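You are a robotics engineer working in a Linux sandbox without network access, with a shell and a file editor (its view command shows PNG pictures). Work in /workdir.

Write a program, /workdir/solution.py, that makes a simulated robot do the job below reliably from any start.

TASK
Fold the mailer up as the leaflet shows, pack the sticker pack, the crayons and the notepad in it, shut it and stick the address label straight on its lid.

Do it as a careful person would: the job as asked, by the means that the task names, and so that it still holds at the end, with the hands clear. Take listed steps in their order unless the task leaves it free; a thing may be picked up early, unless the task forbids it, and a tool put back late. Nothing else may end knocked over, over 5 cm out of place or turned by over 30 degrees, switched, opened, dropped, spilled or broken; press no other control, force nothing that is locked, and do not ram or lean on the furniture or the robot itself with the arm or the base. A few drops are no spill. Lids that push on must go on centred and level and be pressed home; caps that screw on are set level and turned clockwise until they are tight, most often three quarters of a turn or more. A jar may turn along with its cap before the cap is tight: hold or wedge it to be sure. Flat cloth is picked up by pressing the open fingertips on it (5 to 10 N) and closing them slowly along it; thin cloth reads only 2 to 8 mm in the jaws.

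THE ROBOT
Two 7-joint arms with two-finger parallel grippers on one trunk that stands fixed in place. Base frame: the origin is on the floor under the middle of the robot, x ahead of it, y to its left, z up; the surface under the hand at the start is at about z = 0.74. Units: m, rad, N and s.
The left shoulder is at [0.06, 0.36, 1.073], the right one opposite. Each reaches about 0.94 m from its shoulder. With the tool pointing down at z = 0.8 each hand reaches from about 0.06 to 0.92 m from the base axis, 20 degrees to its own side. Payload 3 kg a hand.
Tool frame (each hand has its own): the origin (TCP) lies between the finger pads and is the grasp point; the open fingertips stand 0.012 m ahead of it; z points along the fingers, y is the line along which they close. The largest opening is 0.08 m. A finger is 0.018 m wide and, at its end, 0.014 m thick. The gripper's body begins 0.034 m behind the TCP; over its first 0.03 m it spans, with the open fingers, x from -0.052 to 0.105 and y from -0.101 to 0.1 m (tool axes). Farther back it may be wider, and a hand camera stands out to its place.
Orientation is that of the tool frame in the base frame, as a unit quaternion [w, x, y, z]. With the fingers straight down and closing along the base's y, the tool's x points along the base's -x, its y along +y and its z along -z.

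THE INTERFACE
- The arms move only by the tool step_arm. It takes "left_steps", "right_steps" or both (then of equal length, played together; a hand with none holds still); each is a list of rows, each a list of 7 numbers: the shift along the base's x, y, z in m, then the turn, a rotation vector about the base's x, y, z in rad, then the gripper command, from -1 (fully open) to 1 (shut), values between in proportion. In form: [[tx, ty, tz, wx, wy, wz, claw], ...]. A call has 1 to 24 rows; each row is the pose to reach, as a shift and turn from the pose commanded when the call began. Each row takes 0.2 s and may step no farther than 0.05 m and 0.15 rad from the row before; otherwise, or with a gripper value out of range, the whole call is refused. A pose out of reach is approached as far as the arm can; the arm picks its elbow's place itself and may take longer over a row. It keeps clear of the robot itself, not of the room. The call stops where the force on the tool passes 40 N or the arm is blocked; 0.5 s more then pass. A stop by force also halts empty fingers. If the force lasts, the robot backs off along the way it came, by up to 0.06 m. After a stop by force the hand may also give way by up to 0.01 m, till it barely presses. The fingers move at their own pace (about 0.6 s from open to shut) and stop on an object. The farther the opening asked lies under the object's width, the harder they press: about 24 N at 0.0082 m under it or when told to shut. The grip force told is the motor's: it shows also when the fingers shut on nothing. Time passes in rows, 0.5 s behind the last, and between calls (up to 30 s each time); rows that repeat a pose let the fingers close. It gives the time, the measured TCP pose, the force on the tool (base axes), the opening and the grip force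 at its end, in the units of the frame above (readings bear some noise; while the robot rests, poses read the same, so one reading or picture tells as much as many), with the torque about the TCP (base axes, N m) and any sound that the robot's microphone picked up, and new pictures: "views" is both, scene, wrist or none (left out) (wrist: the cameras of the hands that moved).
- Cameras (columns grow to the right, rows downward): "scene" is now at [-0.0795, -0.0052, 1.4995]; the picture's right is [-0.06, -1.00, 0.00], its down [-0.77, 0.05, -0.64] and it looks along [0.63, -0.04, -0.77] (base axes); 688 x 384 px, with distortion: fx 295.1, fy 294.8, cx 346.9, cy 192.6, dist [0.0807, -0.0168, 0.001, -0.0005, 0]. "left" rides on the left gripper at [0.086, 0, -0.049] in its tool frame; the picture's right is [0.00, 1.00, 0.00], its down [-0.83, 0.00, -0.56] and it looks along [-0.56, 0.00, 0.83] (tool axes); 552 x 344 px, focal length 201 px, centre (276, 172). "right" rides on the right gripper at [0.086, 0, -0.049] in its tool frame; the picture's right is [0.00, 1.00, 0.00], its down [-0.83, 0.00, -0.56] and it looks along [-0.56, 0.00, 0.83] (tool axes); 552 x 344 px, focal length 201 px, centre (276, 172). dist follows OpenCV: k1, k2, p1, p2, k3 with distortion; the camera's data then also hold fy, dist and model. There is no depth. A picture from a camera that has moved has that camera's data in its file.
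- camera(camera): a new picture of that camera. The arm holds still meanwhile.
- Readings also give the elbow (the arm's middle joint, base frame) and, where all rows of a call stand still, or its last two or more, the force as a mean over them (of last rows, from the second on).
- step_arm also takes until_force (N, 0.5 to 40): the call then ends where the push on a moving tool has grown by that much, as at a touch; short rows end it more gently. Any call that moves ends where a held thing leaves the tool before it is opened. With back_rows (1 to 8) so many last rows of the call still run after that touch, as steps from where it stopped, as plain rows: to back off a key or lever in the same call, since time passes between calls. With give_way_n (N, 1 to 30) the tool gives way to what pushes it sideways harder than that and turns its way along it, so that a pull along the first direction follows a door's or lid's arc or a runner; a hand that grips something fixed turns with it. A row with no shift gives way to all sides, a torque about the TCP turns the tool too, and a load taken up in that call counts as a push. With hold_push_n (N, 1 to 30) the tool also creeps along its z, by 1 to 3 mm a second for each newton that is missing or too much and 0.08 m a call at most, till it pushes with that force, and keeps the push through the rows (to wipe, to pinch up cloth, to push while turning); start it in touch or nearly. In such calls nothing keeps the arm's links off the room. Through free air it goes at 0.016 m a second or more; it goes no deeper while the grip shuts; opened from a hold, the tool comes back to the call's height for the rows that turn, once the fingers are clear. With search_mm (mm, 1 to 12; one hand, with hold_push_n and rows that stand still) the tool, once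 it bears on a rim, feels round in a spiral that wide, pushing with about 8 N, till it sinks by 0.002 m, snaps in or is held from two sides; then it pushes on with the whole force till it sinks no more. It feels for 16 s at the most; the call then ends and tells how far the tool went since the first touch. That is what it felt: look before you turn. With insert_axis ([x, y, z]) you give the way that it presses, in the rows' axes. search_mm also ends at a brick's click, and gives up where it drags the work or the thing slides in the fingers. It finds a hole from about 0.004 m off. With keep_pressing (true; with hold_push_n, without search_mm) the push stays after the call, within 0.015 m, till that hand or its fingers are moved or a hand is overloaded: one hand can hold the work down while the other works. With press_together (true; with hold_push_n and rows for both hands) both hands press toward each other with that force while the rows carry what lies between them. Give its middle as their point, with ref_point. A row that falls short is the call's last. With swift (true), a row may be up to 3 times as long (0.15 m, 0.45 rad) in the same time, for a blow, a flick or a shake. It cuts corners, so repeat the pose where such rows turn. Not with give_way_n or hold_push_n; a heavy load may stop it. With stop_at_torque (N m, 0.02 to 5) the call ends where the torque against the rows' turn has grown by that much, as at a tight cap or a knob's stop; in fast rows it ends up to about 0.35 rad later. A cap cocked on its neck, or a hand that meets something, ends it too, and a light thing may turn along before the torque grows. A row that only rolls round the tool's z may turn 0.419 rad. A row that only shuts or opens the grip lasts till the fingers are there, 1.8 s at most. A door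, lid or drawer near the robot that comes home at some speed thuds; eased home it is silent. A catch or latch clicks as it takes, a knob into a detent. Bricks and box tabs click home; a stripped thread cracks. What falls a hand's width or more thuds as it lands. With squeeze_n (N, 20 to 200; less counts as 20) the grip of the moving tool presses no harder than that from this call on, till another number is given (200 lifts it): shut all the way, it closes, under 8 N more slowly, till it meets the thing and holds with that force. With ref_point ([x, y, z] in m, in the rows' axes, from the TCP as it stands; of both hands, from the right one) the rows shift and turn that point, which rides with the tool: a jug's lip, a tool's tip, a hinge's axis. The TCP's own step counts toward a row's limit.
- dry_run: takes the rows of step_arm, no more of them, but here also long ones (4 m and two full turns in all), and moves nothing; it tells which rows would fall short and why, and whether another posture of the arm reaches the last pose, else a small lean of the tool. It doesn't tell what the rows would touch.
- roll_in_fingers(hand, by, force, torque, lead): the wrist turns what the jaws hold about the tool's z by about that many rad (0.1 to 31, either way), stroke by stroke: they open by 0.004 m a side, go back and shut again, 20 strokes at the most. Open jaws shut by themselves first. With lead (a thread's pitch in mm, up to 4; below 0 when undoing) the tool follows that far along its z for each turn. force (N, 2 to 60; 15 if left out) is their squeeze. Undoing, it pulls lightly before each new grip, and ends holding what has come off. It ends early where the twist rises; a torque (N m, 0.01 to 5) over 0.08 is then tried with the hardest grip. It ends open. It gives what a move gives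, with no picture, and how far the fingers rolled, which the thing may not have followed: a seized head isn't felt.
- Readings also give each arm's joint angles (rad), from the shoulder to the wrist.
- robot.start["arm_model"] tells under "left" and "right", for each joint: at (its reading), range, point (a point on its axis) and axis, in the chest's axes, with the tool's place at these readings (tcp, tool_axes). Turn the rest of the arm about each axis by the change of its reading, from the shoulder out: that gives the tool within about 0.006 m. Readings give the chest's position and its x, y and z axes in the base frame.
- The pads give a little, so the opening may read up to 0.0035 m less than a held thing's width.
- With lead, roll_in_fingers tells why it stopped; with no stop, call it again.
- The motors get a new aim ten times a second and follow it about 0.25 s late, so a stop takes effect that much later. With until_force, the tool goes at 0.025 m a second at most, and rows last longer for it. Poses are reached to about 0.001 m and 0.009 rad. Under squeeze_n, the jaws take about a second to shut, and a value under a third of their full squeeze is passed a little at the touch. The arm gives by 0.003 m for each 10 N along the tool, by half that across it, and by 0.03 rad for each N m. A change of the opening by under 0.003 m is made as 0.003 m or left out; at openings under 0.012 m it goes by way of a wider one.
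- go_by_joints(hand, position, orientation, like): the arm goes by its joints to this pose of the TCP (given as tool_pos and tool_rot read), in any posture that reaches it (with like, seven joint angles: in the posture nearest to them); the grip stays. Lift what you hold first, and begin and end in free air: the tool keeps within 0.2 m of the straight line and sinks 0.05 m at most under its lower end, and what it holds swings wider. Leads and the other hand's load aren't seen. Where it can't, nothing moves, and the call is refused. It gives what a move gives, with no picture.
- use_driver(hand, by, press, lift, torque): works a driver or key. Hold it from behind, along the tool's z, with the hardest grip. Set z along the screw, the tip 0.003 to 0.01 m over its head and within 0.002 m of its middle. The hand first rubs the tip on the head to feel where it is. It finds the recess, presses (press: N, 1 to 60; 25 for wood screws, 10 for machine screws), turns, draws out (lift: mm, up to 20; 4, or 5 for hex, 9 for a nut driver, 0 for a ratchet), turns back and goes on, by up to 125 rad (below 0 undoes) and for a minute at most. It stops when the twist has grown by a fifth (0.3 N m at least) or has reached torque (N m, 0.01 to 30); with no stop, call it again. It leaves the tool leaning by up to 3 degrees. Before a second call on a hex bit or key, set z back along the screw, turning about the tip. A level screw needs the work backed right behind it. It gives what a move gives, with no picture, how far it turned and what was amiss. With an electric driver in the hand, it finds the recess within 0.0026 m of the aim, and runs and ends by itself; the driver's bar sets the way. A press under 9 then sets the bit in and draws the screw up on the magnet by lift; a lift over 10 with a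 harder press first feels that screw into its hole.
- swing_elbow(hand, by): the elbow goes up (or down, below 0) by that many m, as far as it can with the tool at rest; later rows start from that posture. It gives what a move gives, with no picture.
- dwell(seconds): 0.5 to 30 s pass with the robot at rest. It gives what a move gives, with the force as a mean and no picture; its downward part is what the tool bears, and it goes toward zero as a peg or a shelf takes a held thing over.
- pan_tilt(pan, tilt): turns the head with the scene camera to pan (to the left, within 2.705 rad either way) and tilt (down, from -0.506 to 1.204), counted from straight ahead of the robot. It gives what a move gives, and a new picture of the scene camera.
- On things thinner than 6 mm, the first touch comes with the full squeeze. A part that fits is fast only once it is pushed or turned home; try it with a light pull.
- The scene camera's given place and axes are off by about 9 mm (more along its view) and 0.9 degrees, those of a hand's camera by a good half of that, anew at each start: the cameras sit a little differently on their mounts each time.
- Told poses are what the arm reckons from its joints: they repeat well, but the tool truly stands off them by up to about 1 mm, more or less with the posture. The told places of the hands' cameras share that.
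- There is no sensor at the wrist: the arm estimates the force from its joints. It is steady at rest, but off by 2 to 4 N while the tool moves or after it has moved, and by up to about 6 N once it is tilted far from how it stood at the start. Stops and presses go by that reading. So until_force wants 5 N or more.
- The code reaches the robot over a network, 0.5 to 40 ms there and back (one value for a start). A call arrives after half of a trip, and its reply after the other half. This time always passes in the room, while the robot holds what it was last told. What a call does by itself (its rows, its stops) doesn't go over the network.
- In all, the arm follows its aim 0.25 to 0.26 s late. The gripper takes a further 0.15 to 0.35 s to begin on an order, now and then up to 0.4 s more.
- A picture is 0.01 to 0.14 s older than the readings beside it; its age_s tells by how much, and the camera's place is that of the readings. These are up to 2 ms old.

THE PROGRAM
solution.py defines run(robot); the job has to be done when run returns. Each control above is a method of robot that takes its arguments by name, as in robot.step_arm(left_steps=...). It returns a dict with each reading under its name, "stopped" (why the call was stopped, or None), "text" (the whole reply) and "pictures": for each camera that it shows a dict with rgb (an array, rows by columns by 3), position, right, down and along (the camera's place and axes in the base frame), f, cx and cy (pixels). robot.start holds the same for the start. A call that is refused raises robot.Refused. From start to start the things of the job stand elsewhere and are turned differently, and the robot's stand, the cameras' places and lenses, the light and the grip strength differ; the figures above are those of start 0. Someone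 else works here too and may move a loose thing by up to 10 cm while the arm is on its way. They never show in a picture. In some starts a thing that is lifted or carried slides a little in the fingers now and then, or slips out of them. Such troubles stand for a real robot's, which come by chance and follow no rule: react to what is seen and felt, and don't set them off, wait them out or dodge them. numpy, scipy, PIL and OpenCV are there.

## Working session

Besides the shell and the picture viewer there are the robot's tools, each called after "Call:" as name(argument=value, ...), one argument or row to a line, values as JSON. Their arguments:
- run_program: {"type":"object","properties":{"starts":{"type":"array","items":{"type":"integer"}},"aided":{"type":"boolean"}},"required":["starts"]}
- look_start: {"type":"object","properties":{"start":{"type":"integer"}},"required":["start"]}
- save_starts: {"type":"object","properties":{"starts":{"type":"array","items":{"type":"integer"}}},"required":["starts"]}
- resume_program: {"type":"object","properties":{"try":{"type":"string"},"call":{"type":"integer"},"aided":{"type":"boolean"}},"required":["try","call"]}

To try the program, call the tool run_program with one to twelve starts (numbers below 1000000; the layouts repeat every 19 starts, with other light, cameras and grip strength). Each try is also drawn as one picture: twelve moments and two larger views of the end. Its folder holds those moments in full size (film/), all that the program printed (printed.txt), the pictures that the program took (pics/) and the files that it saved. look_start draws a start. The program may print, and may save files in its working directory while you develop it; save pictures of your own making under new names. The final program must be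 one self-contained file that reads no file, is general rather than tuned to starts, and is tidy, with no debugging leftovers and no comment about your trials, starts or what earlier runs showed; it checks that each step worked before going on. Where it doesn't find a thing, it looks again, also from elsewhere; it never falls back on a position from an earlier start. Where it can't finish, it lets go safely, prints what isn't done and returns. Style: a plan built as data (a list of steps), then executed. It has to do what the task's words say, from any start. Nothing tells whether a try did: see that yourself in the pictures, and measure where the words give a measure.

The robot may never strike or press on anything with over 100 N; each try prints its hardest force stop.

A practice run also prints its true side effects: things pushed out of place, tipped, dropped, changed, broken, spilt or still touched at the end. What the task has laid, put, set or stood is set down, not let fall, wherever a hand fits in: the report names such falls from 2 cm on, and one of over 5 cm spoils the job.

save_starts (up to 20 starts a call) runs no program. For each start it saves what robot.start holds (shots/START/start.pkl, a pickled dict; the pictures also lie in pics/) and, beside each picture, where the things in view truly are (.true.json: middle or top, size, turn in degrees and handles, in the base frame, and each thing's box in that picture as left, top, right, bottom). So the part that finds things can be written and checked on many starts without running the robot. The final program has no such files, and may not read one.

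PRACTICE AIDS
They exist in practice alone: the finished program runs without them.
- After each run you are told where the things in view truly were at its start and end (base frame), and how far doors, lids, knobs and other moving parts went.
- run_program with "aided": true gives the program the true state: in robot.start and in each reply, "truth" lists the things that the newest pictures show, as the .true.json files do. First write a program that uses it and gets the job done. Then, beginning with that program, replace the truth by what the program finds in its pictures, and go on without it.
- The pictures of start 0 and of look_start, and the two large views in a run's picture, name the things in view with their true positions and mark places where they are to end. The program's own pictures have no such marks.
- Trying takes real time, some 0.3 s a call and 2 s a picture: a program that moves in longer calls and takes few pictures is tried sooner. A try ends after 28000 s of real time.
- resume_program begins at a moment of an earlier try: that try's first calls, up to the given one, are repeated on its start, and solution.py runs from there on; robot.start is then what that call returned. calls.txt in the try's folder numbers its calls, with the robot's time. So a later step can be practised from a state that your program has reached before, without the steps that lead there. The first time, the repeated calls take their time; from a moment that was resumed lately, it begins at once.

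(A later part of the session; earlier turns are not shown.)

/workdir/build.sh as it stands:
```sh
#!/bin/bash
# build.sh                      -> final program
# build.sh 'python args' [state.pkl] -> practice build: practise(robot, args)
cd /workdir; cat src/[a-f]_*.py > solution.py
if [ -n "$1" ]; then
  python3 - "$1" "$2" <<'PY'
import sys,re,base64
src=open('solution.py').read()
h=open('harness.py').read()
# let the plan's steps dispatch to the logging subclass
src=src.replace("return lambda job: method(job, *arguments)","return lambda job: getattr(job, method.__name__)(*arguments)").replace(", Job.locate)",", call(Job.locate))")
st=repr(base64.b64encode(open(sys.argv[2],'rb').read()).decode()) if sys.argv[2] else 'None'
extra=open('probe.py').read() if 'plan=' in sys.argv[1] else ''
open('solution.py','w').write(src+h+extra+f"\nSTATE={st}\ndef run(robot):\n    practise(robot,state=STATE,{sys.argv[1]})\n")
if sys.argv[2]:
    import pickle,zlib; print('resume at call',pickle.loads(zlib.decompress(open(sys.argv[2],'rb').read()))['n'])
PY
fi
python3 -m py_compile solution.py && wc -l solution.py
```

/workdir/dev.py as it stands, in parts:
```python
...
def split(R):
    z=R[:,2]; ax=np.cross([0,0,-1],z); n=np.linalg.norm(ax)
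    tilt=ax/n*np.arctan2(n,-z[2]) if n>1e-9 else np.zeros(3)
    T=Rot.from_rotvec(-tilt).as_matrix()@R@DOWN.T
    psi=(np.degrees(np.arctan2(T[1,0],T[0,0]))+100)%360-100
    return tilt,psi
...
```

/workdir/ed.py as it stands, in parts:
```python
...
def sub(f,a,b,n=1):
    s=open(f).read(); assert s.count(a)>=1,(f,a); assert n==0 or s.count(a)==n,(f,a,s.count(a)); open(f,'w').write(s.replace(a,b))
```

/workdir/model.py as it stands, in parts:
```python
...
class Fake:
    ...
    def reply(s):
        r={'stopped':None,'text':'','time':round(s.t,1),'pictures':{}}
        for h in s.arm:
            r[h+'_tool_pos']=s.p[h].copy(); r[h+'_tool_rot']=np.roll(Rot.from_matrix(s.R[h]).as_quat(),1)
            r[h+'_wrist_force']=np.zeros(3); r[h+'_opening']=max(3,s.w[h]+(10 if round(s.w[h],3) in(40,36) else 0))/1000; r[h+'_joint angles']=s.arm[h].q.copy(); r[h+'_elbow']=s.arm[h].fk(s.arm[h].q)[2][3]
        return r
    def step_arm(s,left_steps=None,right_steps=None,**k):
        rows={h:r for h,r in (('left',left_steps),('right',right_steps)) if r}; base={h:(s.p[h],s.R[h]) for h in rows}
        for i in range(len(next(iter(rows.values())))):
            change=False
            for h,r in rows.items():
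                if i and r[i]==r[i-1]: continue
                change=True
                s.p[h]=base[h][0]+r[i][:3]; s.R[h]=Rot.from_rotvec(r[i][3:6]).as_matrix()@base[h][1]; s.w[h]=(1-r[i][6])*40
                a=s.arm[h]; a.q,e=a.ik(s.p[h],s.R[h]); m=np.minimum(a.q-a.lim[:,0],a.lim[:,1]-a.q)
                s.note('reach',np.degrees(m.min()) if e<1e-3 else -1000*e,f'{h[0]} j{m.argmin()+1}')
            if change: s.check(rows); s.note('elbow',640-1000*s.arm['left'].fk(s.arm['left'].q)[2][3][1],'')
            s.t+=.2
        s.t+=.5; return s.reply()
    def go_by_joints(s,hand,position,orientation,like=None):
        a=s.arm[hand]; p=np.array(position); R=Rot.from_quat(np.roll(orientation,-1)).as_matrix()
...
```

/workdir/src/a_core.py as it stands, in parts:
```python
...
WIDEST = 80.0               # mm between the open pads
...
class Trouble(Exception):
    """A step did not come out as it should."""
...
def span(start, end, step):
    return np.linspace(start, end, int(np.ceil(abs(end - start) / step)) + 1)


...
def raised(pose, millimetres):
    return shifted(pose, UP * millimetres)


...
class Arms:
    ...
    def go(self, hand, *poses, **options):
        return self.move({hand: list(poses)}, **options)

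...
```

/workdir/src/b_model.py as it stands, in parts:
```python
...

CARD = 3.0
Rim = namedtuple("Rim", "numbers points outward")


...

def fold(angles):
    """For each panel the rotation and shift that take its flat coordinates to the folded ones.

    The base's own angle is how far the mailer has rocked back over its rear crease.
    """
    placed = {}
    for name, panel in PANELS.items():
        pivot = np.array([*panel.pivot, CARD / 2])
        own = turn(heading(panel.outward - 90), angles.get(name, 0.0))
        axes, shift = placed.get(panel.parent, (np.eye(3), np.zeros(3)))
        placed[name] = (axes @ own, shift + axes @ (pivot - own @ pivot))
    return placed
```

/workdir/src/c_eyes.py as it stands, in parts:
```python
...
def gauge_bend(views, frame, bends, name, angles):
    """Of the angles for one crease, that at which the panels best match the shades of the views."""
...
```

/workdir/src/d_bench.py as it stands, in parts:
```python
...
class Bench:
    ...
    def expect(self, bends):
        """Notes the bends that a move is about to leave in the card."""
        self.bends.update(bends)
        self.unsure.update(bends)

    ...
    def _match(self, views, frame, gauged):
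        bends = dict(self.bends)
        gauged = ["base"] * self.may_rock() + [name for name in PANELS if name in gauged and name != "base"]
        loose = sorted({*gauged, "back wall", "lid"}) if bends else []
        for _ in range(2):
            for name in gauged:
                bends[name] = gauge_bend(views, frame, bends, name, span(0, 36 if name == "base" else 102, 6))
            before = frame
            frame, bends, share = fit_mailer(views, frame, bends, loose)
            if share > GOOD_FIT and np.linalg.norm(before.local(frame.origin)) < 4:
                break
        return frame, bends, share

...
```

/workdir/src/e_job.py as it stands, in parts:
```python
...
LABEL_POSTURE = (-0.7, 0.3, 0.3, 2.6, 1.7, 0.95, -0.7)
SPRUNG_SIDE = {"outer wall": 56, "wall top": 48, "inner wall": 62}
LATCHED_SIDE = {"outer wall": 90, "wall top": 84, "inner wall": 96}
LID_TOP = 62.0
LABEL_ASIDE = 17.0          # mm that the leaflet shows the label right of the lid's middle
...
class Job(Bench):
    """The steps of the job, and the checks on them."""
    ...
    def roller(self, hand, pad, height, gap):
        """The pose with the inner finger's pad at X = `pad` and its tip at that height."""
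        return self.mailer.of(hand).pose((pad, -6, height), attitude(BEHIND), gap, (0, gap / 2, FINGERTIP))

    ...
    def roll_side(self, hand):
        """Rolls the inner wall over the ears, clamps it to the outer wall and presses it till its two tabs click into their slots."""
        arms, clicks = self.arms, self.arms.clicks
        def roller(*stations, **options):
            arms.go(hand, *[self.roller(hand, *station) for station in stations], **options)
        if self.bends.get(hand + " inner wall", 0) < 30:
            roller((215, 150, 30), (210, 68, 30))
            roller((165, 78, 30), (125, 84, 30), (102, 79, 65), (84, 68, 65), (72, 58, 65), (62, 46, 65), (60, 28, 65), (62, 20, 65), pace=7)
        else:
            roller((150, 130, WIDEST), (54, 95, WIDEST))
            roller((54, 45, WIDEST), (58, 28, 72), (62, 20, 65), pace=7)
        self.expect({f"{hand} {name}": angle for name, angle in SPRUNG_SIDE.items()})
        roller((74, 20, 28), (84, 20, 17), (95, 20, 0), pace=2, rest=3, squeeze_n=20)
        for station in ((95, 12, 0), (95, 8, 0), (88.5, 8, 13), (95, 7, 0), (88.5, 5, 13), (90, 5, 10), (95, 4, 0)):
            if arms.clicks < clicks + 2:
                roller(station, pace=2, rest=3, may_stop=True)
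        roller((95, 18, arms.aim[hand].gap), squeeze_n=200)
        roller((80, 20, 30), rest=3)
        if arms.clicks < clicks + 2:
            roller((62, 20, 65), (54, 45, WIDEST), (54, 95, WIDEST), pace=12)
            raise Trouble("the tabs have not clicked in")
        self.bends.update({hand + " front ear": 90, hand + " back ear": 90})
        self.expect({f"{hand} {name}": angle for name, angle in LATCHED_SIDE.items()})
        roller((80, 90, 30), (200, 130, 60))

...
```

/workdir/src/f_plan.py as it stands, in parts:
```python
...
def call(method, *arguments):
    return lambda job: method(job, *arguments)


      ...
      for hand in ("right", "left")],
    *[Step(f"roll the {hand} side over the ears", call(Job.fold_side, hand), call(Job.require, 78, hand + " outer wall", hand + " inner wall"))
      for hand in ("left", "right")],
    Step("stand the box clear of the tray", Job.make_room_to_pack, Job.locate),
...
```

```bash
cd /workdir && cat src/c_eyes.py; cat offline.py tmp/t.py tmp/all.sh lg.sh ed.py
```

```text
# ---------------------------------------------------------------- seeing

WOOD = np.array([200.0, 177.0, 128.0])      # the table top in white light
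LABEL = np.array([60.0, 85.0])
Item = namedtuple("Item", "size colour")
ITEMS = {
    "sticker pack": Item((50, 100, 17), lambda r, g, b: (b < 0.56 * g) & (r > 0.95 * g) & (r < 1.3 * g)),
    "crayons": Item((46, 98, 18), lambda r, g, b: (r < 0.86 * g - 4) & (b > r) & (b < 1.1 * g)),
    "notepad": Item((50, 76, 16), lambda r, g, b: (b > 1.14 * g + 4) & (b > 1.05 * r) & (r > g + 2)),
}
LOW, OVER_TRAY, OVER_FEEDER = range(3)
MOUNT_SPREAD = np.array([5.0, 5.0, 10.0, 0.5, 0.5, 0.5])     # mm and degrees that a camera may sit off


def white_balance(picture):
    """The gains that give the table its true colour in a picture that mostly shows the table."""
    colours = cv2.blur(np.float32(picture["rgb"]), (5, 5))[::3, ::3].reshape(-1, 3)
    yellowness = colours[:, 1] - colours[:, 2]
    return WOOD / np.median(colours[yellowness >= np.percentile(yellowness, 88)], axis=0)


class View:
    """A white-balanced picture and its camera. `mount` corrects the camera's told place and axes."""

    def __init__(self, camera, picture, mount, gains):
        self.camera = camera
        self.told_place = np.array(picture["position"], float)
        self.told_axes = Rotation.from_matrix(np.transpose([picture[k] for k in ("right", "down", "along")])).as_matrix()
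        self.focal = np.array([picture["f"], picture.get("fy", picture["f"])])
        self.centre = np.array([picture["cx"], picture["cy"]])
        self.lens = np.array(picture.get("dist", np.zeros(5)), float)
        self.remount(mount)
        self.rgb = np.float32(picture["rgb"] * gains)
        self.size = np.array(self.rgb.shape[1::-1])
        self.red, self.green, self.blue = cv2.split(cv2.GaussianBlur(self.rgb, (0, 0), 0.8))
        self.light = (self.red + self.green + self.blue) / 3 + 10
        self.magenta = 0.68 * self.red + 0.32 * self.blue - self.green      # zero on wood and on all greys
        self.pink = np.float32((self.magenta > 0.075 * self.light) & (self.red > self.blue * 0.92)
                               & (0.35 * self.red + 0.65 * self.blue - self.green > 0.035 * self.light))
        self.wood = np.float32((self.blue < 0.86 * self.green) & (self.blue > 0.45 * self.green)
                               & (self.red > self.green) & (self.light > 55)) * (1 - self.pink)

    def remount(self, mount):
        self.place = self.told_place + self.told_axes @ mount[:3] / 1000
        self.axes = self.told_axes @ cv2.Rodrigues(np.radians(mount[3:]))[0]

    def _distort(self, flat):
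        k1, k2, p1, p2, k3 = self.lens
        x, y = flat[..., 0], flat[..., 1]
        r = np.minimum(x * x + y * y, 2.5)
        bulge = 1 + r * (k1 + r * (k2 + r * k3))
        return np.stack([x * bulge + 2 * p1 * x * y + p2 * (r + 2 * x * x), y * bulge + 2 * p2 * x * y + p1 * (r + 2 * y * y)], -1)

    def project(self, points):
        seen = (points - self.place) @ self.axes
        return self.centre + self.focal * self._distort(seen[..., :2] / np.maximum(seen[..., 2:], 1e-4))

    def rays(self, pixels):
        flat = goal = (pixels - self.centre) / self.focal
        for _ in range(6 if self.lens.any() else 0):
            flat = flat + goal - self._distort(flat)
        return np.concatenate([flat, np.ones_like(flat[..., :1])], -1) @ self.axes.T

    def at_height(self, pixels, z):
        rays = self.rays(np.asarray(pixels, float))
        return self.place + rays * (z - self.place[2]) / np.minimum(rays[..., 2:], -1e-3)

    def shows(self, pixels, margin=0):
        return ((pixels >= margin) & (pixels <= self.size - 1 - margin)).all(-1)

    @staticmethod
    def sample(image, pixels):
        return map_coordinates(image, [pixels[..., 1], pixels[..., 0]], order=1, prefilter=False)


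def panels_met(view, frame, placed, pixels):
    """For each pixel, the number of the nearest panel that its ray meets, or -1."""
    eye, rays = frame.local(view.place), view.rays(pixels) @ frame.axes
    nearest, met = np.full(len(rays), np.inf), np.full(len(rays), -1)
    for number, (name, (axes, shift)) in enumerate(placed.items()):
        start, along = (eye - shift) @ axes, rays @ axes
        way = (CARD * (start[2] > CARD / 2) - start[2]) / (along[:, 2] + 1e-12)
        normals, limits = PANELS[name].bounds
        inside = ((start[:2] + way[:, None] * along[:, :2]) @ normals.T <= limits).all(1) & (way > 0) & (way < nearest)
        nearest[inside], met[inside] = way[inside], number
    return met


def place_points(frame, placed, numbers, points):
    """Where points of the flat blank lie in the room, each on the panel with its number."""
    axes, shifts = (np.array(part) for part in zip(*placed.values()))
    return frame.world(np.einsum("nij,nj->ni", axes[numbers], points) + shifts[numbers])


class Outline:
    """The points of the mailer's rim that stand against the background in a view, and where the view has them."""

    def __init__(self, view, frame, bends, reach):
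        self.view, placed = view, fold(bends)
        eye = frame.local(view.place)
        faces = np.array([CARD * ((eye - shift) @ axes[:, 2] > CARD / 2) for axes, shift in placed.values()])
        numbers, points = RIM.numbers, np.column_stack([RIM.points, faces[RIM.numbers]])
        pixels, ahead, beyond = (view.project(place_points(frame, placed, numbers, points + np.pad(step, ((0, 0), (0, 1)))))
                                 for step in (0 * RIM.outward, RIM.outward[:, ::-1] * (1, -1), RIM.outward))
        normals = (ahead - pixels)[:, ::-1] * (1, -1)
        normals /= np.linalg.norm(normals, axis=1, keepdims=True) + 1e-9
        normals *= np.sign(((beyond - pixels) * normals).sum(1, keepdims=True))
        keep = view.shows(pixels, reach + 3)
        keep &= view.sample(view.pink + view.wood, pixels - 3 * normals) > 0.5        # else something hides it
        for offset, on_card in ((-2.0, True), (1.5, False), (4.0, False)):
            keep &= (panels_met(view, frame, placed, pixels + offset * normals) >= 0) == on_card
        self.numbers, self.points, self.normals = numbers[keep], points[keep], normals[keep]
        self.offsets = self._edge_offsets(pixels[keep], reach)
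        self.found = np.isfinite(self.offsets)
        self.goals = pixels[keep] + np.nan_to_num(self.offsets)[:, None] * self.normals

    def _edge_offsets(self, pixels, reach):
        """How far along its normal each point finds the end of the pink; nan where it finds none."""
        view, steps = self.view, np.arange(-reach, reach + 0.1, 0.5)
        def along(image, offset):
            return view.sample(image, pixels[:, None] + (steps + offset)[None, :, None] * self.normals[:, None])
        drop = along(view.magenta, -1) - along(view.magenta, 1)
        edge = (along(view.pink, -2) > 0.5) & (along(view.pink, 2.5) < 0.5) & (drop > 3)
        best = np.clip(np.argmax(drop * edge / (1 + (steps / reach) ** 2), axis=1), 1, len(steps) - 2)
        before, peak, after = (drop[np.arange(len(pixels)), best + k] for k in (-1, 0, 1))
        offsets = steps[best] + 0.25 * np.clip((after - before) / np.maximum(2 * peak - before - after, 1e-3), -2, 2)
        return np.where(edge.any(1), offsets, np.nan)

    def misses(self, frame, placed):
        pixels = self.view.project(place_points(frame, placed, self.numbers, self.points))
        return ((pixels - self.goals) * self.normals).sum(1)[self.found]


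def fit_mailer(views, frame, bends, free=(), mounts=None, reaches=(10, 6, 3, 2)):
    """Fits the mailer's place, the `free` bends and, if given, the cameras' `mounts` to its outline in the views.

    Gives the frame, the bends and the share of the outline that then lies where it should.
    """
    cameras = sorted(mounts or ())
    def state(values):
        for k, camera in enumerate(cameras):
            mounts[camera] = values[3 + len(free):][6 * k:6 * k + 6] * MOUNT_SPREAD
        for view in views if cameras else ():
            view.remount(mounts[view.camera])
        return frame.moved(*values[:3]), {**bends, **{n: float(bends.get(n, 0) + v) for n, v in zip(free, values[3:])}}
    def misses(values):
        moved, bent = state(values)
        placed = fold(bent)
        return np.concatenate([*(outline.misses(moved, placed) for outline in outlines), values * stiffness])
    stiffness = np.array([0.01] * 3 + [0.1] * len(free) + [1.0] * 6 * len(cameras))
    values = np.zeros(len(stiffness))
    for reach in reaches:
        outlines = [Outline(view, *state(values), reach) for view in views]
        miss = misses(values)
        slopes = np.transpose([(misses(values + 0.01 * unit) - miss) / 0.01 for unit in np.eye(len(values))])
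        step = np.zeros(len(values))
        for _ in range(6):
            weights = 1 / (1 + ((miss + slopes @ step) / (0.25 * reach)) ** 2)
            weights[-len(values):] = 1
            step = -np.linalg.solve(slopes.T * weights @ slopes, slopes.T * weights @ miss)
        values = values + step
    hits = np.sum(np.abs(misses(values)[:-len(values)]) < 1.2)
    return (*state(values), hits / max(60, sum(len(outline.found) for outline in outlines)))


def search_mailer(views, near, bends, shift, angle):
    """The frame, up to `shift` mm and `angle` degrees from `near`, at which most of the mailer falls on pink."""
    points = place_points(Frame((0, 0, 0), 0), fold(bends), *SPOTS)
    for shifts, angles in ((span(-shift, shift, 20), span(-angle, angle, 10)), (span(-18, 18, 6), span(-9, 9, 3))):
        offsets = np.array([(dx, dy, 0) for dx in shifts for dy in shifts])
        scores = np.zeros((len(angles), len(offsets)))
        for k, degrees in enumerate(angles):
            spots = near.moved(0, 0, degrees).world(1000 * points) + offsets[:, None] / 1000
            for view in views:
                pixels = view.project(spots)
                scores[k] += np.where(view.shows(pixels), view.sample(view.pink, pixels), 0.6).sum(1)
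        k, j = np.unravel_index(scores.argmax(), scores.shape)
        near = near.moved(*offsets[j, :2], angles[k])
    return near


def gauge_bend(views, frame, bends, name, angles):
    """Of the angles for one crease, that at which the panels best match the shades of the views."""
    placings = [fold({**bends, name: angle}) for angle in angles]
    carried = np.flatnonzero([name in lineage(panel) for panel in PANELS])
    rim = np.isin(RIM.numbers, carried)
    costs = np.zeros(len(angles))
    for view in views:
        swept = view.project(np.vstack([place_points(frame, placed, RIM.numbers[rim], np.pad(RIM.points[rim], ((0, 0), (0, 1))))
                                        for placed in placings]))
        low, high = np.clip([swept.min(0) - 4, swept.max(0) + 4], 0, view.size - 1)
        stride = max(1.0, np.sqrt(np.prod(high - low) / 2500))
        pixels = np.mgrid[low[0]:high[0]:stride, low[1]:high[1]:stride].reshape(2, -1).T
        pink, shade = view.sample(view.pink, pixels) > 0.5, np.log(view.sample(view.light, pixels))
        for k, placed in enumerate(placings):
            met = panels_met(view, frame, placed, pixels)
            on = pink & (met >= 0)
            means = np.bincount(met[on], shade[on], len(PANELS)) / np.maximum(np.bincount(met[on], minlength=len(PANELS)), 1)
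            costs[k] += np.sum(pink != (met >= 0)) + np.minimum(((shade[on] - means[met[on]]) / 0.4) ** 2, 1).sum()
    return float(angles[costs.argmin()])


def stray_share(view, frame, bends):
    """The share of the mailer's visible spots that fall well out on the bare table."""
    spots = place_points(frame, fold(bends), *SPOTS)
    pixels = view.project(spots)
    pixel_size = 1000 * np.linalg.norm(spots - view.place, axis=1) / view.focal[0]
    bare = np.sum(view.sample(cv2.distanceTransform(np.uint8(view.wood), cv2.DIST_L2, 3) - 1, pixels) * pixel_size > 3)
    return bare / max(bare + view.sample(view.pink, pixels).sum(), 30)


def find_table_edge(views, y):
    """The x of the table's front edge near that y, where its bright top ends."""
    xs, ys = np.arange(0.15, 0.55, 0.001), np.linspace(y - 0.3, y + 0.3, 121)
    found = []
    for view in views:
        pixels = view.project(np.stack(np.broadcast_arrays(xs[:, None], ys, TABLE), -1))
        green = view.sample(view.green, pixels)
        usable = view.shows(pixels, 2) & (view.sample(cv2.dilate(view.pink, np.ones((7, 7))), pixels) == 0)
        both = usable[6:] & usable[:-6] & (view.sample(view.wood, pixels)[6:] > 0)
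        rise = np.sum((green[6:] - green[:-6]) * both, 1) / np.maximum(both.sum(1), 30)
        if rise.max() > 25:
            near = (np.abs(np.arange(len(rise)) - rise.argmax()) < 5) & (rise > rise.max() / 2)
            found.append(np.average(xs[3:-3][near], weights=rise[near]))
    agreed = [x for x in found if abs(x - np.median(found)) < 0.006]
    return np.mean(agreed) if len(agreed) > len(views) / 2 else None


def item_pixels(view, item):
    """The largest patch of an item's colour."""
    mask = np.uint8(item.colour(view.red, view.green, view.blue) & (view.light > 22))
    count, patches = cv2.connectedComponents(cv2.dilate(mask, np.ones((3, 3))))
    sizes = np.bincount(patches[mask > 0], minlength=count)
    return np.argwhere((patches == sizes.argmax()) & (mask > 0))[:, ::-1]


def find_item(view, item, floor, tolerance):
    """The frame of the top of a boxed item that lies at the height `floor`, with Y along it; None if it isn't seen."""
    pixels = item_pixels(view, item)
    if len(pixels) < 40:
        return None
    directions = np.array([heading(a)[:2] for a in range(0, 360, 15)]).T
    extents = (pixels @ directions).max(0)
    corners = np.array([(x, y, z) for x in (-0.5, 0.5) for y in (-0.5, 0.5) for z in (-1, 0)]) * item.size
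    middle = Frame(view.at_height(pixels.mean(0), floor + item.size[2] / 1000), 0)
    def misses(values):
        miss = (view.project(middle.moved(*values).world(corners)) @ directions).max(0) - extents
        return miss - np.clip(np.median(miss), -1, 2)       # blur thins or thickens a patch all round
    best = min((least_squares(misses, (0, 0, yaw), loss="soft_l1", max_nfev=20) for yaw in (-60, 0, 60)), key=lambda fit: fit.cost)
    millimetres = np.abs(best.fun).mean() * 1000 * np.linalg.norm(middle.origin - view.place) / view.focal[0]
    return middle.moved(*best.x) if millimetres < tolerance else None


def find_label(view, plane, reach):
    """The frame of the label within `reach` mm of the origin of the level frame `plane`, or None.

    Its Y runs along the label, away from the robot.
    """
    steps = np.arange(-reach, reach + 1.0)
    pixels = view.project(plane.world(np.stack(np.broadcast_arrays(steps, steps[:, None], 0.0), -1)))
    whiteness = view.sample(np.minimum(view.green, 4 * view.blue - 3 * view.green), pixels)
    white = cv2.morphologyEx(np.uint8(whiteness > 135), cv2.MORPH_CLOSE, np.ones((5, 5)))
    cv2.drawContours(white, cv2.findContours(white, cv2.RETR_EXTERNAL, cv2.CHAIN_APPROX_SIMPLE)[0], -1, 1, cv2.FILLED)
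    solid = cv2.morphologyEx(white, cv2.MORPH_OPEN, cv2.getStructuringElement(cv2.MORPH_ELLIPSE, (25, 25)))
    for contour in cv2.findContours(solid, cv2.RETR_EXTERNAL, cv2.CHAIN_APPROX_NONE)[0]:
        middle, size, angle = cv2.minAreaRect(contour)
        if np.abs(np.sort(size) - LABEL).max() < 8 and cv2.contourArea(contour) > 0.85 * np.prod(size):
            outline = contour[:, 0] - float(reach)
            def misses(values):
                return (np.abs((outline - values[:2]) @ turn(UP, values[2])[:2, :2]) - values[3:] / 2).max(1)
            guess = (middle[0] - reach, middle[1] - reach, angle + 90 * (size[0] > size[1]), *LABEL)
            x, y, yaw = least_squares(misses, guess, loss="cauchy", f_scale=0.7).x[:3]
            return Frame(plane.world((x, y, 0)), wrap(plane.yaw + yaw + 90, 180) - 90)
    return None


class Room:
    """How far each place on the table is from the things that stand on it."""
    CELL = 0.004
    CORNER = np.array([0.15, -0.8])

    def __init__(self, views, edge, tray, label):
        cells = self.CORNER + self.CELL * np.stack(np.mgrid[:230, :400], -1)
        points = np.concatenate([cells, np.full_like(cells[..., :1], TABLE)], -1)
        bare = np.any([view.sample(view.wood + view.pink, view.project(points)) > 0.5 for view in views], axis=0)
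        bare = cv2.morphologyEx(np.uint8(bare | (cells[..., 0] < edge + 0.015)), cv2.MORPH_CLOSE, np.ones((3, 3)))
        bare = cv2.morphologyEx(bare, cv2.MORPH_OPEN, np.ones((7, 7))) > 0
        from_tray, from_label = (np.linalg.norm(cells - place[:2], axis=-1) for place in (tray, label))
        frees = np.logical_or.accumulate([bare & (from_tray > 0.075) & (from_label > 0.055), from_tray < 0.175, from_label < 0.14])
        self.gaps = [1000 * self.CELL * (distance_transform_edt(free) - distance_transform_edt(~free)) for free in frees]

    def gap(self, points, level):
        """Millimetres from each point (x, y) to the nearest thing that reaches up to that level."""
        cells = np.moveaxis((points - self.CORNER) / self.CELL, -1, 0)
        return map_coordinates(self.gaps[level], cells, order=0, mode="nearest")
import sys,json,glob; sys.path.insert(0,'/workdir')
import model
exec(''.join(open(f).read() for f in ['src/a_core.py','src/b_model.py']+sorted(glob.glob('src/[c-f]_*.py'))))
EDGE=[.29,.44,.29,.34,.29,.24,.34,.34,.34,.29,.34,.34,.34,.39,.29,.24,.29,.29,.39]
WALL=[.72,.82,.78,.77,.71,.64,.72,.69,.65,.73,.69,.68,.66,.86,.75,.64,.68,.66,.71]
def layout(s):
    T={t['name']:t for f in glob.glob(f'shots/{s}/pics/*.true.json') for t in json.load(open(f))['things']}
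    st,lb=T['sticker pack'],T['address label']
    tray=('tray',np.array([*st['centre'][:2],.751]),turn(UP,st['yaw']),np.array([.08,.12,.011]))
    R=turn(UP,lb['yaw']); fd=('feeder',np.array([*lb['centre'][:2],.7775])+R[:,1]*.029,R,np.array([.06,.072,.0385]))
    leaf=('leaflet',np.array([EDGE[s]+.47,-.05,.89]),np.eye(3),np.array([.03,.25,.15]))
    wall=('wall',np.array([.3,WALL[s]+.05,1.]),np.eye(3),np.array([2,.05,1.]))
    return T,[tray,fd,leaf,wall]
def panel_boxes(frame,bends):
    out=[]; P=fold(bends)
    for n,p in PANELS.items():
        A,b=P[n]; L=[(p.outline.min(0),p.outline.max(0))]; g=np.sign(p.pivot[0])
        if 'wing' in n: L=[((87,165),(136,210)),((87,143),(122,218)),((87,125),(104,226))]
        if 'ear' in n: e=np.sign(p.pivot[1]); L=[((95,62*e),(150,102*e)),((95,62*e),(130,114*e))]
        for lo,hi in L:
            lo,hi=(np.array(v,float)*(g if len(L)>1 else 1,1) for v in (lo,hi))
            out.append(('m '+n,frame.world(A@np.array([*(lo+hi)/2,1.5])+b),frame.axes@A,np.array([*abs(hi-lo)/2,1.5])/1000))
    return out
class TrueRoom(Room):
    def __init__(s,obst,edge):
        cells=s.CORNER+s.CELL*np.stack(np.mgrid[:230,:400],-1); occ=[]
        for n,c,R,h in obst[:3]: occ.append((np.abs((cells-c[:2])@R[:2,:2])<h[:2]).all(-1))
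        s.gaps=[1000*s.CELL*(distance_transform_edt(~o)-distance_transform_edt(o)) for o in (occ[0]|occ[1]|occ[2],occ[1]|occ[2],occ[2])]
class Dry(Job):
    def __init__(s,start):
        s.T,obst=layout(start); s.fake=model.Fake(start,obst); s.fake.edge=EDGE[start]; s.obst=obst
        Job.__init__(s,s.fake); s.fake.chains=s.arms.chains; s.edge=EDGE[start]; m=s.T['mailer']; s.mailer=Frame([*m['centre'][:2],.74],m['yaw'])
        s.hide=(); s.fake.extra=lambda:[b for b in panel_boxes(s.mailer,s.bends) if b[0][2:] not in s.hide]; s.places=[]; s.op=''
        for name in ('slide','take_hold','carry','let_go','fold_back_ear','fold_front_ear','raise_side','square_back_wall','roll_side','pick_item','locate'):
            def wrapped(*a,_f=getattr(s,name),_n=name,**k):
                old=s.fake.tag; s.fake.tag=s.op+'>'+_n
                if _n in('slide','carry'): s.places.append(f'{a[0].origin[0]:.2f},{a[0].origin[1]:.2f},{wrap(a[0].yaw+90):.0f}'); extra=s.fake.extra; s.fake.extra=None
                r=_f(*a,**k); s.fake.tag=old
                if _n in('slide','carry'): s.fake.extra=extra
                if _n=='slide': s.mailer=a[0]
                if _n=='fold_back_ear' and s.bends['back wall']<86: s.bends['back wall']=72
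                return r
            setattr(s,name,wrapped)
    def look(s,*c): return []
    def approach(s,routes,**o): s.arms.move(routes,**o)
    def locate(s,*g): s.park()
    def seek_item(s,name,views=()): t=s.T[name]; s.items[name]=Frame([*t['centre'][:2],t['centre'][2]+t['size'][2]/2],t['yaw']-90)
    def seek_label(s,views=()): t=s.T['address label']; s.label=Frame(t['centre'],t['yaw'])
    def require_packed(s,name): s.arms.go("left", s.item_grip(s.mailer, (-260, -50, 120), WIDEST)); s.locate()
    def require_label(s): s.locate()
    def survey(s):
        s.retire({h:s.lookout(h,0) for h in HANDS}); square=Frame(s.mailer.origin,-90)
        for at,camera in (((140,-70,240),-60),((140,30,180),10)): s.arms.move({h:[square.of(h).pose(at,attitude(camera),WIDEST)] for h in HANDS},rest=2)
        for n in ITEMS: s.seek_item(n)
        s.seek_label(); s.room=TrueRoom(s.obst,s.edge)
    def play(s,plan,first=0):
        for k,step in enumerate(plan,first):
            s.op=s.fake.tag=f'{k}'; (s.survey if k==0 else lambda:step.action(s))()
            if step.check: step.check(s)
PLAN=[p._replace(check=call(lambda j,n=p.what[9:]:j.require_packed(n))) if p.what.startswith('pack') else p._replace(check=lambda j:j.locate()) if p.check in (Job.locate,Job.require_label) else p for p in PLAN] if globals().get('DRY') else PLAN
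def swung(pose,deg,h='right'):
    """joints for pose with the elbow swung outward by about deg"""
    a=model.Arm(h); q,e=a.ik(pose.place,pose.axes,np.array(ELBOWS_UP),100)
    def ang(q):
        P=a.fk(q)[2]; u=P[4]-P[1]; u/=np.linalg.norm(u); up=UP-u*u[2]; up/=np.linalg.norm(up); out=np.cross(u,up)*SIDE[h]
        return np.degrees(np.arctan2((P[3]-P[1])@out,(P[3]-P[1])@up))
    for i in range(400):
        d=deg-ang(q)
        if abs(d)<.5: break
        t,T,P,A=a.fk(q); J=np.vstack([np.cross(A,t-P).T,A.T]); n=np.linalg.svd(J)[2][-1]
        n*=np.sign((ang(q+1e-3*n)-ang(q))*d); q,e=a.ik(pose.place,pose.axes,q+n*min(.05,abs(d)/100),3)
    return q,a.fk(q)[2][3]
DRY=1
exec(open('offline.py').read())
import time
for s in map(int,sys.argv[1:]):
    d=Dry(s); t0=time.time()
    def g(_f=d.fake.go_by_joints,d=d,**k):
        t=d.fake.tag; d.fake.tag=t+'>J'; r=_f(**k); d.fake.tag=t; return r
    d.fake.go_by_joints=g
    try: d.play(PLAN)
    except Trouble as t: print('TROUBLE',d.fake.tag,t)
    print('==',s,f'edge {d.edge} sim {d.fake.t:.0f}s real {time.time()-t0:.0f}s',' | '.join(d.places))
    for k,v in list(d.fake.worst.items()):
        if k[0].endswith('>J') and k[1] in('mailer','room','arms','table'): d.fake.worst[k]=(v[0]-20,v[1]); continue
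        if 'finger/tray' in v[1] or ('cap/m tuck' in v[1] and v[0]>-10) or (k[1]=='mailer' and (v[0]>-2 or k[0] in ('3','13','14'))) or (k[1]=='room' and 'finger/feeder' in v[1] and k[0]=='15'): del d.fake.worst[k]
    print('\n'.join('   '+l for l in d.fake.report(dict(reach=-1,arms=-3,table=4,room=4,mailer=0,elbow=110))))
cd /workdir; (python3 tmp/t.py 0 1 2 3 4 5 6 7 8 > tmp/o_a.txt 2>&1 & python3 tmp/t.py 9 10 11 12 13 14 15 16 17 18 > tmp/o_b.txt 2>&1; wait); cat tmp/o_a.txt tmp/o_b.txt
#!/bin/bash
# lg.sh run [fromstep] : summary logs of all starts of a run
for d in /workdir/runs/$1*; do echo "#### $(basename $d)"; sed -n "/^== ${2:-0} /,\$p" $d/log.txt | grep -v '^  File\|^    \|^Trace' | sed 's/ (the readin.*//; s/the force on the tool passed its limit/force/; s/a move was stopped: //; s/The microphone picked up//' | cut -c1-${3:-200}; done
A,B,C,D,E,F=('src/'+n for n in('a_core.py','b_model.py','c_eyes.py','d_bench.py','e_job.py','f_plan.py'))
def sub(f,a,b,n=1):
    s=open(f).read(); assert s.count(a)>=1,(f,a); assert n==0 or s.count(a)==n,(f,a,s.count(a)); open(f,'w').write(s.replace(a,b))
```

```bash
cd /workdir && python3 - <<'PY'
exec(open('ed.py').read())
sub('model.py',"s.t+=.5; return s.reply()\n    def go_by","s.t+=.5; return {**s.reply(),'text':'heard: click, click' if k.get('squeeze_n')==20 else ''}\n    def go_by")
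# joint states of a side
sub(B,'''def fold(angles):''','''def side_bends(hand, state):
    return {f"{hand} {name}": angle for name, angle in zip(("outer wall", "wall top", "inner wall"), state)}


def possible_bends(name):
    """The ways in which a crease may stand; the three creases of a side go together."""
    if "outer wall" in name:
        return [side_bends(name.split()[0], state) for state in ((0, 0, 0), (20, 0, 0), (40, 0, 0), SPRUNG, LATCHED)]
    return [{name: float(angle)} for angle in span(0, 36 if name == "base" else 102, 6)]


def fold(angles):''')
sub(B,'''CARD = 3.0
''','''CARD = 3.0
SPRUNG, LATCHED = (56, 48, 62), (90, 84, 96)     # a rolled side's three bends without and with its tabs in
''')
sub(C,'''def gauge_bend(views, frame, bends, name, angles):
    """Of the angles for one crease, that at which the panels best match the shades of the views."""
    placings = [fold({**bends, name: angle}) for angle in angles]
''','''def gauge_bend(views, frame, bends, name):
    """Of the ways in which a crease may stand, that in which the panels best match the shades of the views."""
    ways = possible_bends(name)
    placings = [fold({**bends, **way}) for way in ways]
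''')
sub(C,"costs = np.zeros(len(angles))\n    for view in views:\n        swept","costs = np.zeros(len(ways))\n    for view in views:\n        swept")
sub(C,"return float(angles[costs.argmin()])","return ways[costs.argmin()]")
sub(D,'''bends[name] = gauge_bend(views, frame, bends, name, span(0, 36 if name == "base" else 102, 6))''','''bends.update(gauge_bend(views, frame, bends, name))''')
sub(D,'''self.unsure.update(bends)''','''self.unsure.update(name for name in bends if not name.endswith(("wall top", "inner wall")))''')
sub(E,'''SPRUNG_SIDE = {"outer wall": 56, "wall top": 48, "inner wall": 62}
LATCHED_SIDE = {"outer wall": 90, "wall top": 84, "inner wall": 96}
''','')
sub(E,'''self.expect({f"{hand} {name}": angle for name, angle in SPRUNG_SIDE.items()})''','''self.expect(side_bends(hand, SPRUNG))''')
sub(E,'''        if arms.clicks < clicks + 2:
            roller((62, 20, 65), (54, 45, WIDEST), (54, 95, WIDEST), pace=12)
            raise Trouble("the tabs have not clicked in")
        self.bends.update({hand + " front ear": 90, hand + " back ear": 90})
        self.expect({f"{hand} {name}": angle for name, angle in LATCHED_SIDE.items()})
        roller((80, 90, 30), (200, 130, 60))
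''','''        if arms.clicks < clicks + 2:
            roller((62, 20, 65), (54, 45, WIDEST), (54, 95, WIDEST), pace=12)
            if not self.attempt:
                raise Trouble("the tabs have not both clicked in")
        self.bends.update({hand + " front ear": 90, hand + " back ear": 90, **side_bends(hand, LATCHED)})
        arms.go(hand, raised(arms.aim[hand], 70), self.roller(hand, 200, 150, 60))
''')
sub(F,'''call(Job.require, 78, hand + " outer wall", hand + " inner wall"))
      for hand in ("left", "right")],''','''call(Job.require, 78, hand + " outer wall"))
      for hand in ("left", "right")],''')
PY
grep -n "gauge_bend" *.py tmp/*.py | head; time bash tmp/all.sh
```

```text
solution.py:515:def gauge_bend(views, frame, bends, name, angles):
solution.py:783:                bends[name] = gauge_bend(views, frame, bends, name, span(0, 36 if name == "base" else 102, 6))
tmp/t3.py:7:    g={n:gauge_bend(V,F,B,n,span(0,120,6)) for n in gauges}; t3=time.process_time()
== 0 edge 0.29 sim 596s real 16s 0.38,-0.07,0 | 0.46,-0.03,5 | 0.44,-0.03,10 | 0.46,-0.02,5 | 0.47,0.00,0 | 0.47,-0.10,-5 | 0.44,0.00,0

== 1 edge 0.44 sim 572s real 14s 0.53,-0.04,0 | 0.52,0.00,0 | 0.52,0.00,0 | 0.52,0.00,0 | 0.52,0.00,0 | 0.52,0.00,0

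== 2 edge 0.29 sim 604s real 15s 0.38,-0.02,0 | 0.43,0.00,-15 | 0.49,-0.01,-15 | 0.45,0.01,20 | 0.47,0.01,-5 | 0.47,0.00,0 | 0.44,0.00,0
   5>fold_back_ear: arms -8 (bar/cap), room -3 (l slab/leaflet)
== 3 edge 0.34 sim 626s real 16s 0.43,-0.04,77 | 0.43,-0.02,38 | 0.43,-0.04,0 | 0.45,0.00,-5 | 0.47,0.00,0 | 0.47,0.00,0 | 0.47,0.00,0 | 0.47,0.00,0

== 4 edge 0.29 sim 622s real 16s 0.38,-0.06,-25 | 0.38,-0.06,0 | 0.47,0.00,0 | 0.46,-0.01,5 | 0.47,0.00,0 | 0.47,0.00,0 | 0.47,-0.06,0 | 0.44,0.00,0

== 5 edge 0.24 sim 623s real 16s 0.33,-0.11,0 | 0.40,-0.07,20 | 0.39,-0.10,25 | 0.41,-0.08,20 | 0.48,-0.05,-10 | 0.47,-0.14,0 | 0.40,-0.06,20
   4>fold_front_ear: arms -5 (cap/bar)
   5>locate>J: mailer -5 (l finger/m tuck flap)
   5>fold_back_ear>J: mailer -7 (l finger/m left lid wing)
   12>locate>J: mailer -5 (l slab/m left lid wing)
   13: reach -64 (l j6)
== 6 edge 0.34 sim 592s real 14s 0.43,-0.09,0 | 0.47,0.00,0 | 0.47,0.00,0 | 0.47,0.00,0 | 0.47,0.00,0 | 0.47,-0.03,0
   10>pick_item: room -15 (l slab/leaflet)
== 7 edge 0.34 sim 626s real 14s 0.43,-0.15,0 | 0.42,-0.05,20 | 0.42,-0.08,25 | 0.42,-0.06,20 | 0.47,0.00,0 | 0.46,-0.08,-5 | 0.47,0.00,0
   4>fold_back_ear: room 3 (r cam/feeder)
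== 8 edge 0.34 sim 601s real 14s 0.43,-0.08,0 | 0.42,-0.07,15 | 0.50,-0.12,-5 | 0.46,-0.08,10 | 0.47,0.00,0 | 0.47,-0.04,0

== 9 edge 0.29 sim 605s real 16s 0.38,-0.07,0 | 0.44,0.00,0 | 0.47,-0.05,-5 | 0.47,-0.03,5 | 0.47,0.00,0 | 0.47,0.00,0 | 0.44,0.00,0
   5>fold_back_ear: room 0 (l cam/tray)
== 10 edge 0.34 sim 580s real 14s 0.43,-0.09,0 | 0.46,-0.09,5 | 0.47,-0.14,5 | 0.47,-0.10,10 | 0.47,0.00,0 | 0.47,-0.07,0

== 11 edge 0.34 sim 576s real 14s 0.43,-0.05,0 | 0.47,0.00,0 | 0.46,-0.02,0 | 0.47,0.00,0 | 0.47,0.00,0 | 0.47,-0.04,-5

== 12 edge 0.34 sim 596s real 14s 0.43,-0.09,0 | 0.45,-0.08,10 | 0.47,-0.13,5 | 0.45,-0.09,15 | 0.47,0.00,0 | 0.47,-0.04,0

== 13 edge 0.39 sim 593s real 14s 0.48,-0.07,0 | 0.47,-0.03,0 | 0.47,-0.10,5 | 0.47,-0.03,5 | 0.47,0.00,0 | 0.47,-0.06,-5

== 14 edge 0.29 sim 605s real 15s 0.38,-0.07,0 | 0.51,-0.03,-25 | 0.48,-0.05,-15 | 0.41,-0.06,10 | 0.47,0.00,0 | 0.47,-0.02,0 | 0.44,0.00,0
   5>fold_back_ear: arms -8 (bar/cap)
== 15 edge 0.24 sim 639s real 15s 0.33,-0.09,0 | 0.40,-0.06,20 | 0.40,-0.11,25 | 0.43,-0.07,20 | 0.46,0.00,0 | 0.47,-0.07,0 | 0.40,-0.06,20
   1>slide: room -7 (r slab/feeder)
   5>locate>J: mailer -3 (l slab/m tuck flap)
   5>fold_back_ear>J: mailer -6 (l finger/m left lid wing)
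   12>locate>J: mailer -4 (l slab/m left lid wing)
   13: reach -64 (l j6)
== 16 edge 0.29 sim 612s real 14s 0.38,-0.13,0 | 0.52,-0.10,-25 | 0.54,-0.08,0 | 0.41,-0.11,20 | 0.47,-0.01,0 | 0.47,-0.08,5 | 0.44,-0.01,0

== 17 edge 0.29 sim 611s real 15s 0.38,-0.07,0 | 0.47,-0.03,5 | 0.44,-0.02,10 | 0.46,0.00,5 | 0.47,0.00,0 | 0.47,-0.04,0 | 0.44,0.00,0

== 18 edge 0.39 sim 584s real 13s 0.48,-0.05,0 | 0.47,-0.04,0 | 0.47,-0.11,5 | 0.47,-0.06,5 | 0.47,0.00,0 | 0.47,-0.04,0

real	2m24.932s
user	4m31.093s
sys	0m1.054s
```

```bash
cd /workdir && ./build.sh "last=0" && nproc
```

```text
1546 solution.py
2
```

Call:
run_program(
  starts=[14],
  aided=true,
)

```text
start 14: the program ran to its end; ended at 13 s after 15 calls; force stops 0; side effects: none; picture: runs/054_start14/film.png
truly, at the start (base frame, m): mailer middle [0.426, -0.086, 0.741], turned -104.0 degrees; sticker pack middle [0.486, 0.302, 0.752], turned 119.0 degrees; mailer inside top [0.43, -0.087, 0.743], turned -104.0 degrees; crayons middle [0.417, 0.265, 0.753], turned 120.0 degrees; notepad middle [0.557, 0.341, 0.752], turned 117.0 degrees; address label middle [0.556, -0.342, 0.815], turned -84.0 degrees; order tray middle [0.485, 0.302, 0.745], turned 119.0 degrees; mailer left inner wall middle [0.472, 0.1, 0.741], turned to 0.0 degrees (shut 90.0, open 0.0); mailer back wall middle [0.512, -0.107, 0.741], turned to -0.0 degrees (shut 90.0, open 0.0); mailer left wall top middle [0.464, 0.069, 0.741], turned to 0.0 degrees (shut 90.0, open 0.0); mailer right back ear middle [0.481, -0.224, 0.741], turned to 0.0 degrees (shut 90.0, open 0.0); mailer lid middle [0.595, -0.128, 0.741], turned to -0.0 degrees (shut 90.0, open 0.0); mailer right lid wing middle [0.571, -0.233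, 0.741], turned to 0.0 degrees (shut 90.0, open 0.0); mailer right outer wall middle [0.395, -0.21, 0.741], turned to -0.0 degrees (shut 90.0, open 0.0); mailer left outer wall middle [0.457, 0.038, 0.741], turned to -0.0 degrees (shut 90.0, open 0.0); mailer right wall top middle [0.388, -0.241, 0.741], turned to 0.0 degrees (shut 90.0, open 0.0)
truly, at the end (base frame, m): mailer middle [0.426, -0.086, 0.741], turned -104.0 degrees; sticker pack middle [0.486, 0.302, 0.752], turned 119.0 degrees; mailer inside top [0.43, -0.087, 0.743], turned -104.0 degrees; crayons middle [0.417, 0.265, 0.753], turned 120.0 degrees; notepad middle [0.557, 0.341, 0.752], turned 117.0 degrees; address label middle [0.556, -0.342, 0.815], turned -84.0 degrees; mailer left wall top middle [0.464, 0.069, 0.741], turned to 0.0 degrees (shut 90.0, open 0.0); mailer left outer wall middle [0.457, 0.038, 0.741], turned to -0.0 degrees (shut 90.0, open 0.0); mailer right back ear middle [0.481, -0.224, 0.741], turned to 0.0 degrees (shut 90.0, open 0.0); mailer left inner wall middle [0.472, 0.1, 0.741], turned to 0.0 degrees (shut 90.0, open 0.0); mailer right outer wall middle [0.395, -0.21, 0.741], turned to -0.0 degrees (shut 90.0, open 0.0); mailer right wall top middle [0.388, -0.241, 0.741], turned to 0.0 degrees (shut 90.0, open 0.0); mailer left front ear middle [0.371, 0.052, 0.741], turned to -0.0 degrees (shut 90.0, open 0.0); mailer right inner wall middle [0.38, -0.272, 0.741], turned to 0.0 degrees (shut 90.0, open 0.0); mailer left back ear middle [0.539, 0.011, 0.741], turned to 0.0 degrees (shut 90.0, open 0.0); mailer right lid wing middle [0.571, -0.233, 0.741], turned to 0.0 degrees (shut 90.0, open 0.0)
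truly, parts that move: mailer left inner wall turns from 90 (shut) to 0 (open) degrees: 0 at the start, 0 to 0 on the way, 0 at the end; mailer back wall turns from 90 (shut) to 0 (open) degrees: -0 at the start, -0 to -0 on the way, -0 at the end; mailer left wall top turns from 90 (shut) to 0 (open) degrees: 0 at the start, 0 to 0 on the way, 0 at the end; mailer right back ear turns from 90 (shut) to 0 (open) degrees: 0 at the start, 0 to 0 on the way, 0 at the end; mailer lid turns from 90 (shut) to 0 (open) degrees: -0 at the start, -0 to -0 on the way, -0 at the end; mailer right lid wing turns from 90 (shut) to 0 (open) degrees: 0 at the start, 0 to 0 on the way, 0 at the end; mailer right outer wall turns from 90 (shut) to 0 (open) degrees: -0 at the start, -0 to -0 on the way, -0 at the end; mailer left outer wall turns from 90 (shut) to 0 (open) degrees: -0 at the start, -0 to -0 on the way, -0 at the end
```

Call:
run_program(
  starts=[7],
  aided=true,
)

```text
start 7: the program ran to its end; ended at 14 s after 15 calls; force stops 0; side effects: none; picture: runs/055_start7/film.png
truly, at the start (base frame, m): mailer middle [0.511, -0.109, 0.741], turned -101.0 degrees; sticker pack middle [0.568, 0.203, 0.752], turned 77.0 degrees; mailer inside top [0.515, -0.109, 0.743], turned -101.0 degrees; crayons middle [0.491, 0.22, 0.753], turned 79.0 degrees; notepad middle [0.648, 0.185, 0.752], turned 76.0 degrees; address label middle [0.579, -0.402, 0.815], turned -101.0 degrees; order tray middle [0.567, 0.203, 0.745], turned 77.0 degrees; label feeder middle [0.619, -0.41, 0.777], turned -101.0 degrees; mailer right lid wing middle [0.663, -0.248, 0.741], turned to 0.0 degrees (shut 90.0, open 0.0); mailer right back ear middle [0.573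, -0.244, 0.741], turned to 0.0 degrees (shut 90.0, open 0.0); mailer left inner wall middle [0.548, 0.08, 0.741], turned to 0.0 degrees (shut 90.0, open 0.0); mailer lid middle [0.682, -0.142, 0.741], turned to -0.0 degrees (shut 90.0, open 0.0); mailer back wall middle [0.598, -0.125, 0.741], turned to -0.0 degrees (shut 90.0, open 0.0); mailer right outer wall middle [0.487, -0.234, 0.741], turned to -0.0 degrees (shut 90.0, open 0.0); mailer left wall top middle [0.541, 0.048, 0.741], turned to 0.0 degrees (shut 90.0, open 0.0); mailer right wall top middle [0.481, -0.266, 0.741], turned to 0.0 degrees (shut 90.0, open 0.0)
truly, at the end (base frame, m): mailer middle [0.511, -0.109, 0.741], turned -101.0 degrees; sticker pack middle [0.568, 0.203, 0.752], turned 77.0 degrees; mailer inside top [0.515, -0.109, 0.743], turned -101.0 degrees; crayons middle [0.491, 0.22, 0.753], turned 79.0 degrees; notepad middle [0.648, 0.185, 0.752], turned 76.0 degrees; address label middle [0.579, -0.402, 0.815], turned -101.0 degrees; mailer left outer wall middle [0.535, 0.017, 0.741], turned to -0.0 degrees (shut 90.0, open 0.0); mailer left wall top middle [0.541, 0.048, 0.741], turned to 0.0 degrees (shut 90.0, open 0.0); mailer right back ear middle [0.573, -0.244, 0.741], turned to 0.0 degrees (shut 90.0, open 0.0); mailer left inner wall middle [0.548, 0.08, 0.741], turned to 0.0 degrees (shut 90.0, open 0.0); mailer right outer wall middle [0.487, -0.234, 0.741], turned to -0.0 degrees (shut 90.0, open 0.0); mailer right wall top middle [0.481, -0.266, 0.741], turned to 0.0 degrees (shut 90.0, open 0.0); mailer right inner wall middle [0.475, -0.297, 0.741], turned to 0.0 degrees (shut 90.0, open 0.0); mailer left front ear middle [0.449, 0.027, 0.741], turned to -0.0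 degrees (shut 90.0, open 0.0); mailer left back ear middle [0.619, -0.006, 0.741], turned to 0.0 degrees (shut 90.0, open 0.0); mailer right lid wing middle [0.663, -0.248, 0.741], turned to 0.0 degrees (shut 90.0, open 0.0)
truly, parts that move: mailer right lid wing turns from 90 (shut) to 0 (open) degrees: 0 at the start, 0 to 0 on the way, 0 at the end; mailer right back ear turns from 90 (shut) to 0 (open) degrees: 0 at the start, 0 to 0 on the way, 0 at the end; mailer left inner wall turns from 90 (shut) to 0 (open) degrees: 0 at the start, 0 to 0 on the way, 0 at the end; mailer lid turns from 90 (shut) to 0 (open) degrees: -0 at the start, -0 to -0 on the way, -0 at the end; mailer back wall turns from 90 (shut) to 0 (open) degrees: -0 at the start, -0 to -0 on the way, -0 at the end; mailer right outer wall turns from 90 (shut) to 0 (open) degrees: -0 at the start, -0 to -0 on the way, -0 at the end; mailer left wall top turns from 90 (shut) to 0 (open) degrees: 0 at the start, 0 to 0 on the way, 0 at the end; mailer right wall top turns from 90 (shut) to 0 (open) degrees: 0 at the start, 0 to 0 on the way, 0 at the end
```

```bash
cd /workdir && ls -ld --time-style=full-iso runs/05[3-9]* && ls -l --time-style=full-iso runs/05[45]*/log.txt runs/05[45]*/state00* 2>/dev/null
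```

```text
drwxr-xr-x 4 agent agent 4096 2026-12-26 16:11:18.933048661 +0000 runs/053_start0
drwxr-xr-x 4 agent agent 4096 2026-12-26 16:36:38.533112755 +0000 runs/053_start11
drwxr-xr-x 4 agent agent 4096 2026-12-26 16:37:10.013114083 +0000 runs/053_start4
drwxr-xr-x 4 agent agent 4096 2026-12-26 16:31:36.817100029 +0000 runs/053_start5
drwxr-xr-x 4 agent agent 4096 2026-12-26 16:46:01.885136516 +0000 runs/054_start14
drwxr-xr-x 4 agent agent 4096 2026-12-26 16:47:33.509140381 +0000 runs/055_start7
-rw-r--r-- 1 agent agent 102 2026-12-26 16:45:51.597136083 +0000 runs/054_start14/log.txt
-rw-r--r-- 1 agent agent 103 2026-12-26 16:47:21.829139888 +0000 runs/055_start7/log.txt
```

```bash
cd /workdir && ./build.sh "watch={13:('scene',),14:('scene',),15:('scene',)}"
```

```text
1546 solution.py
```

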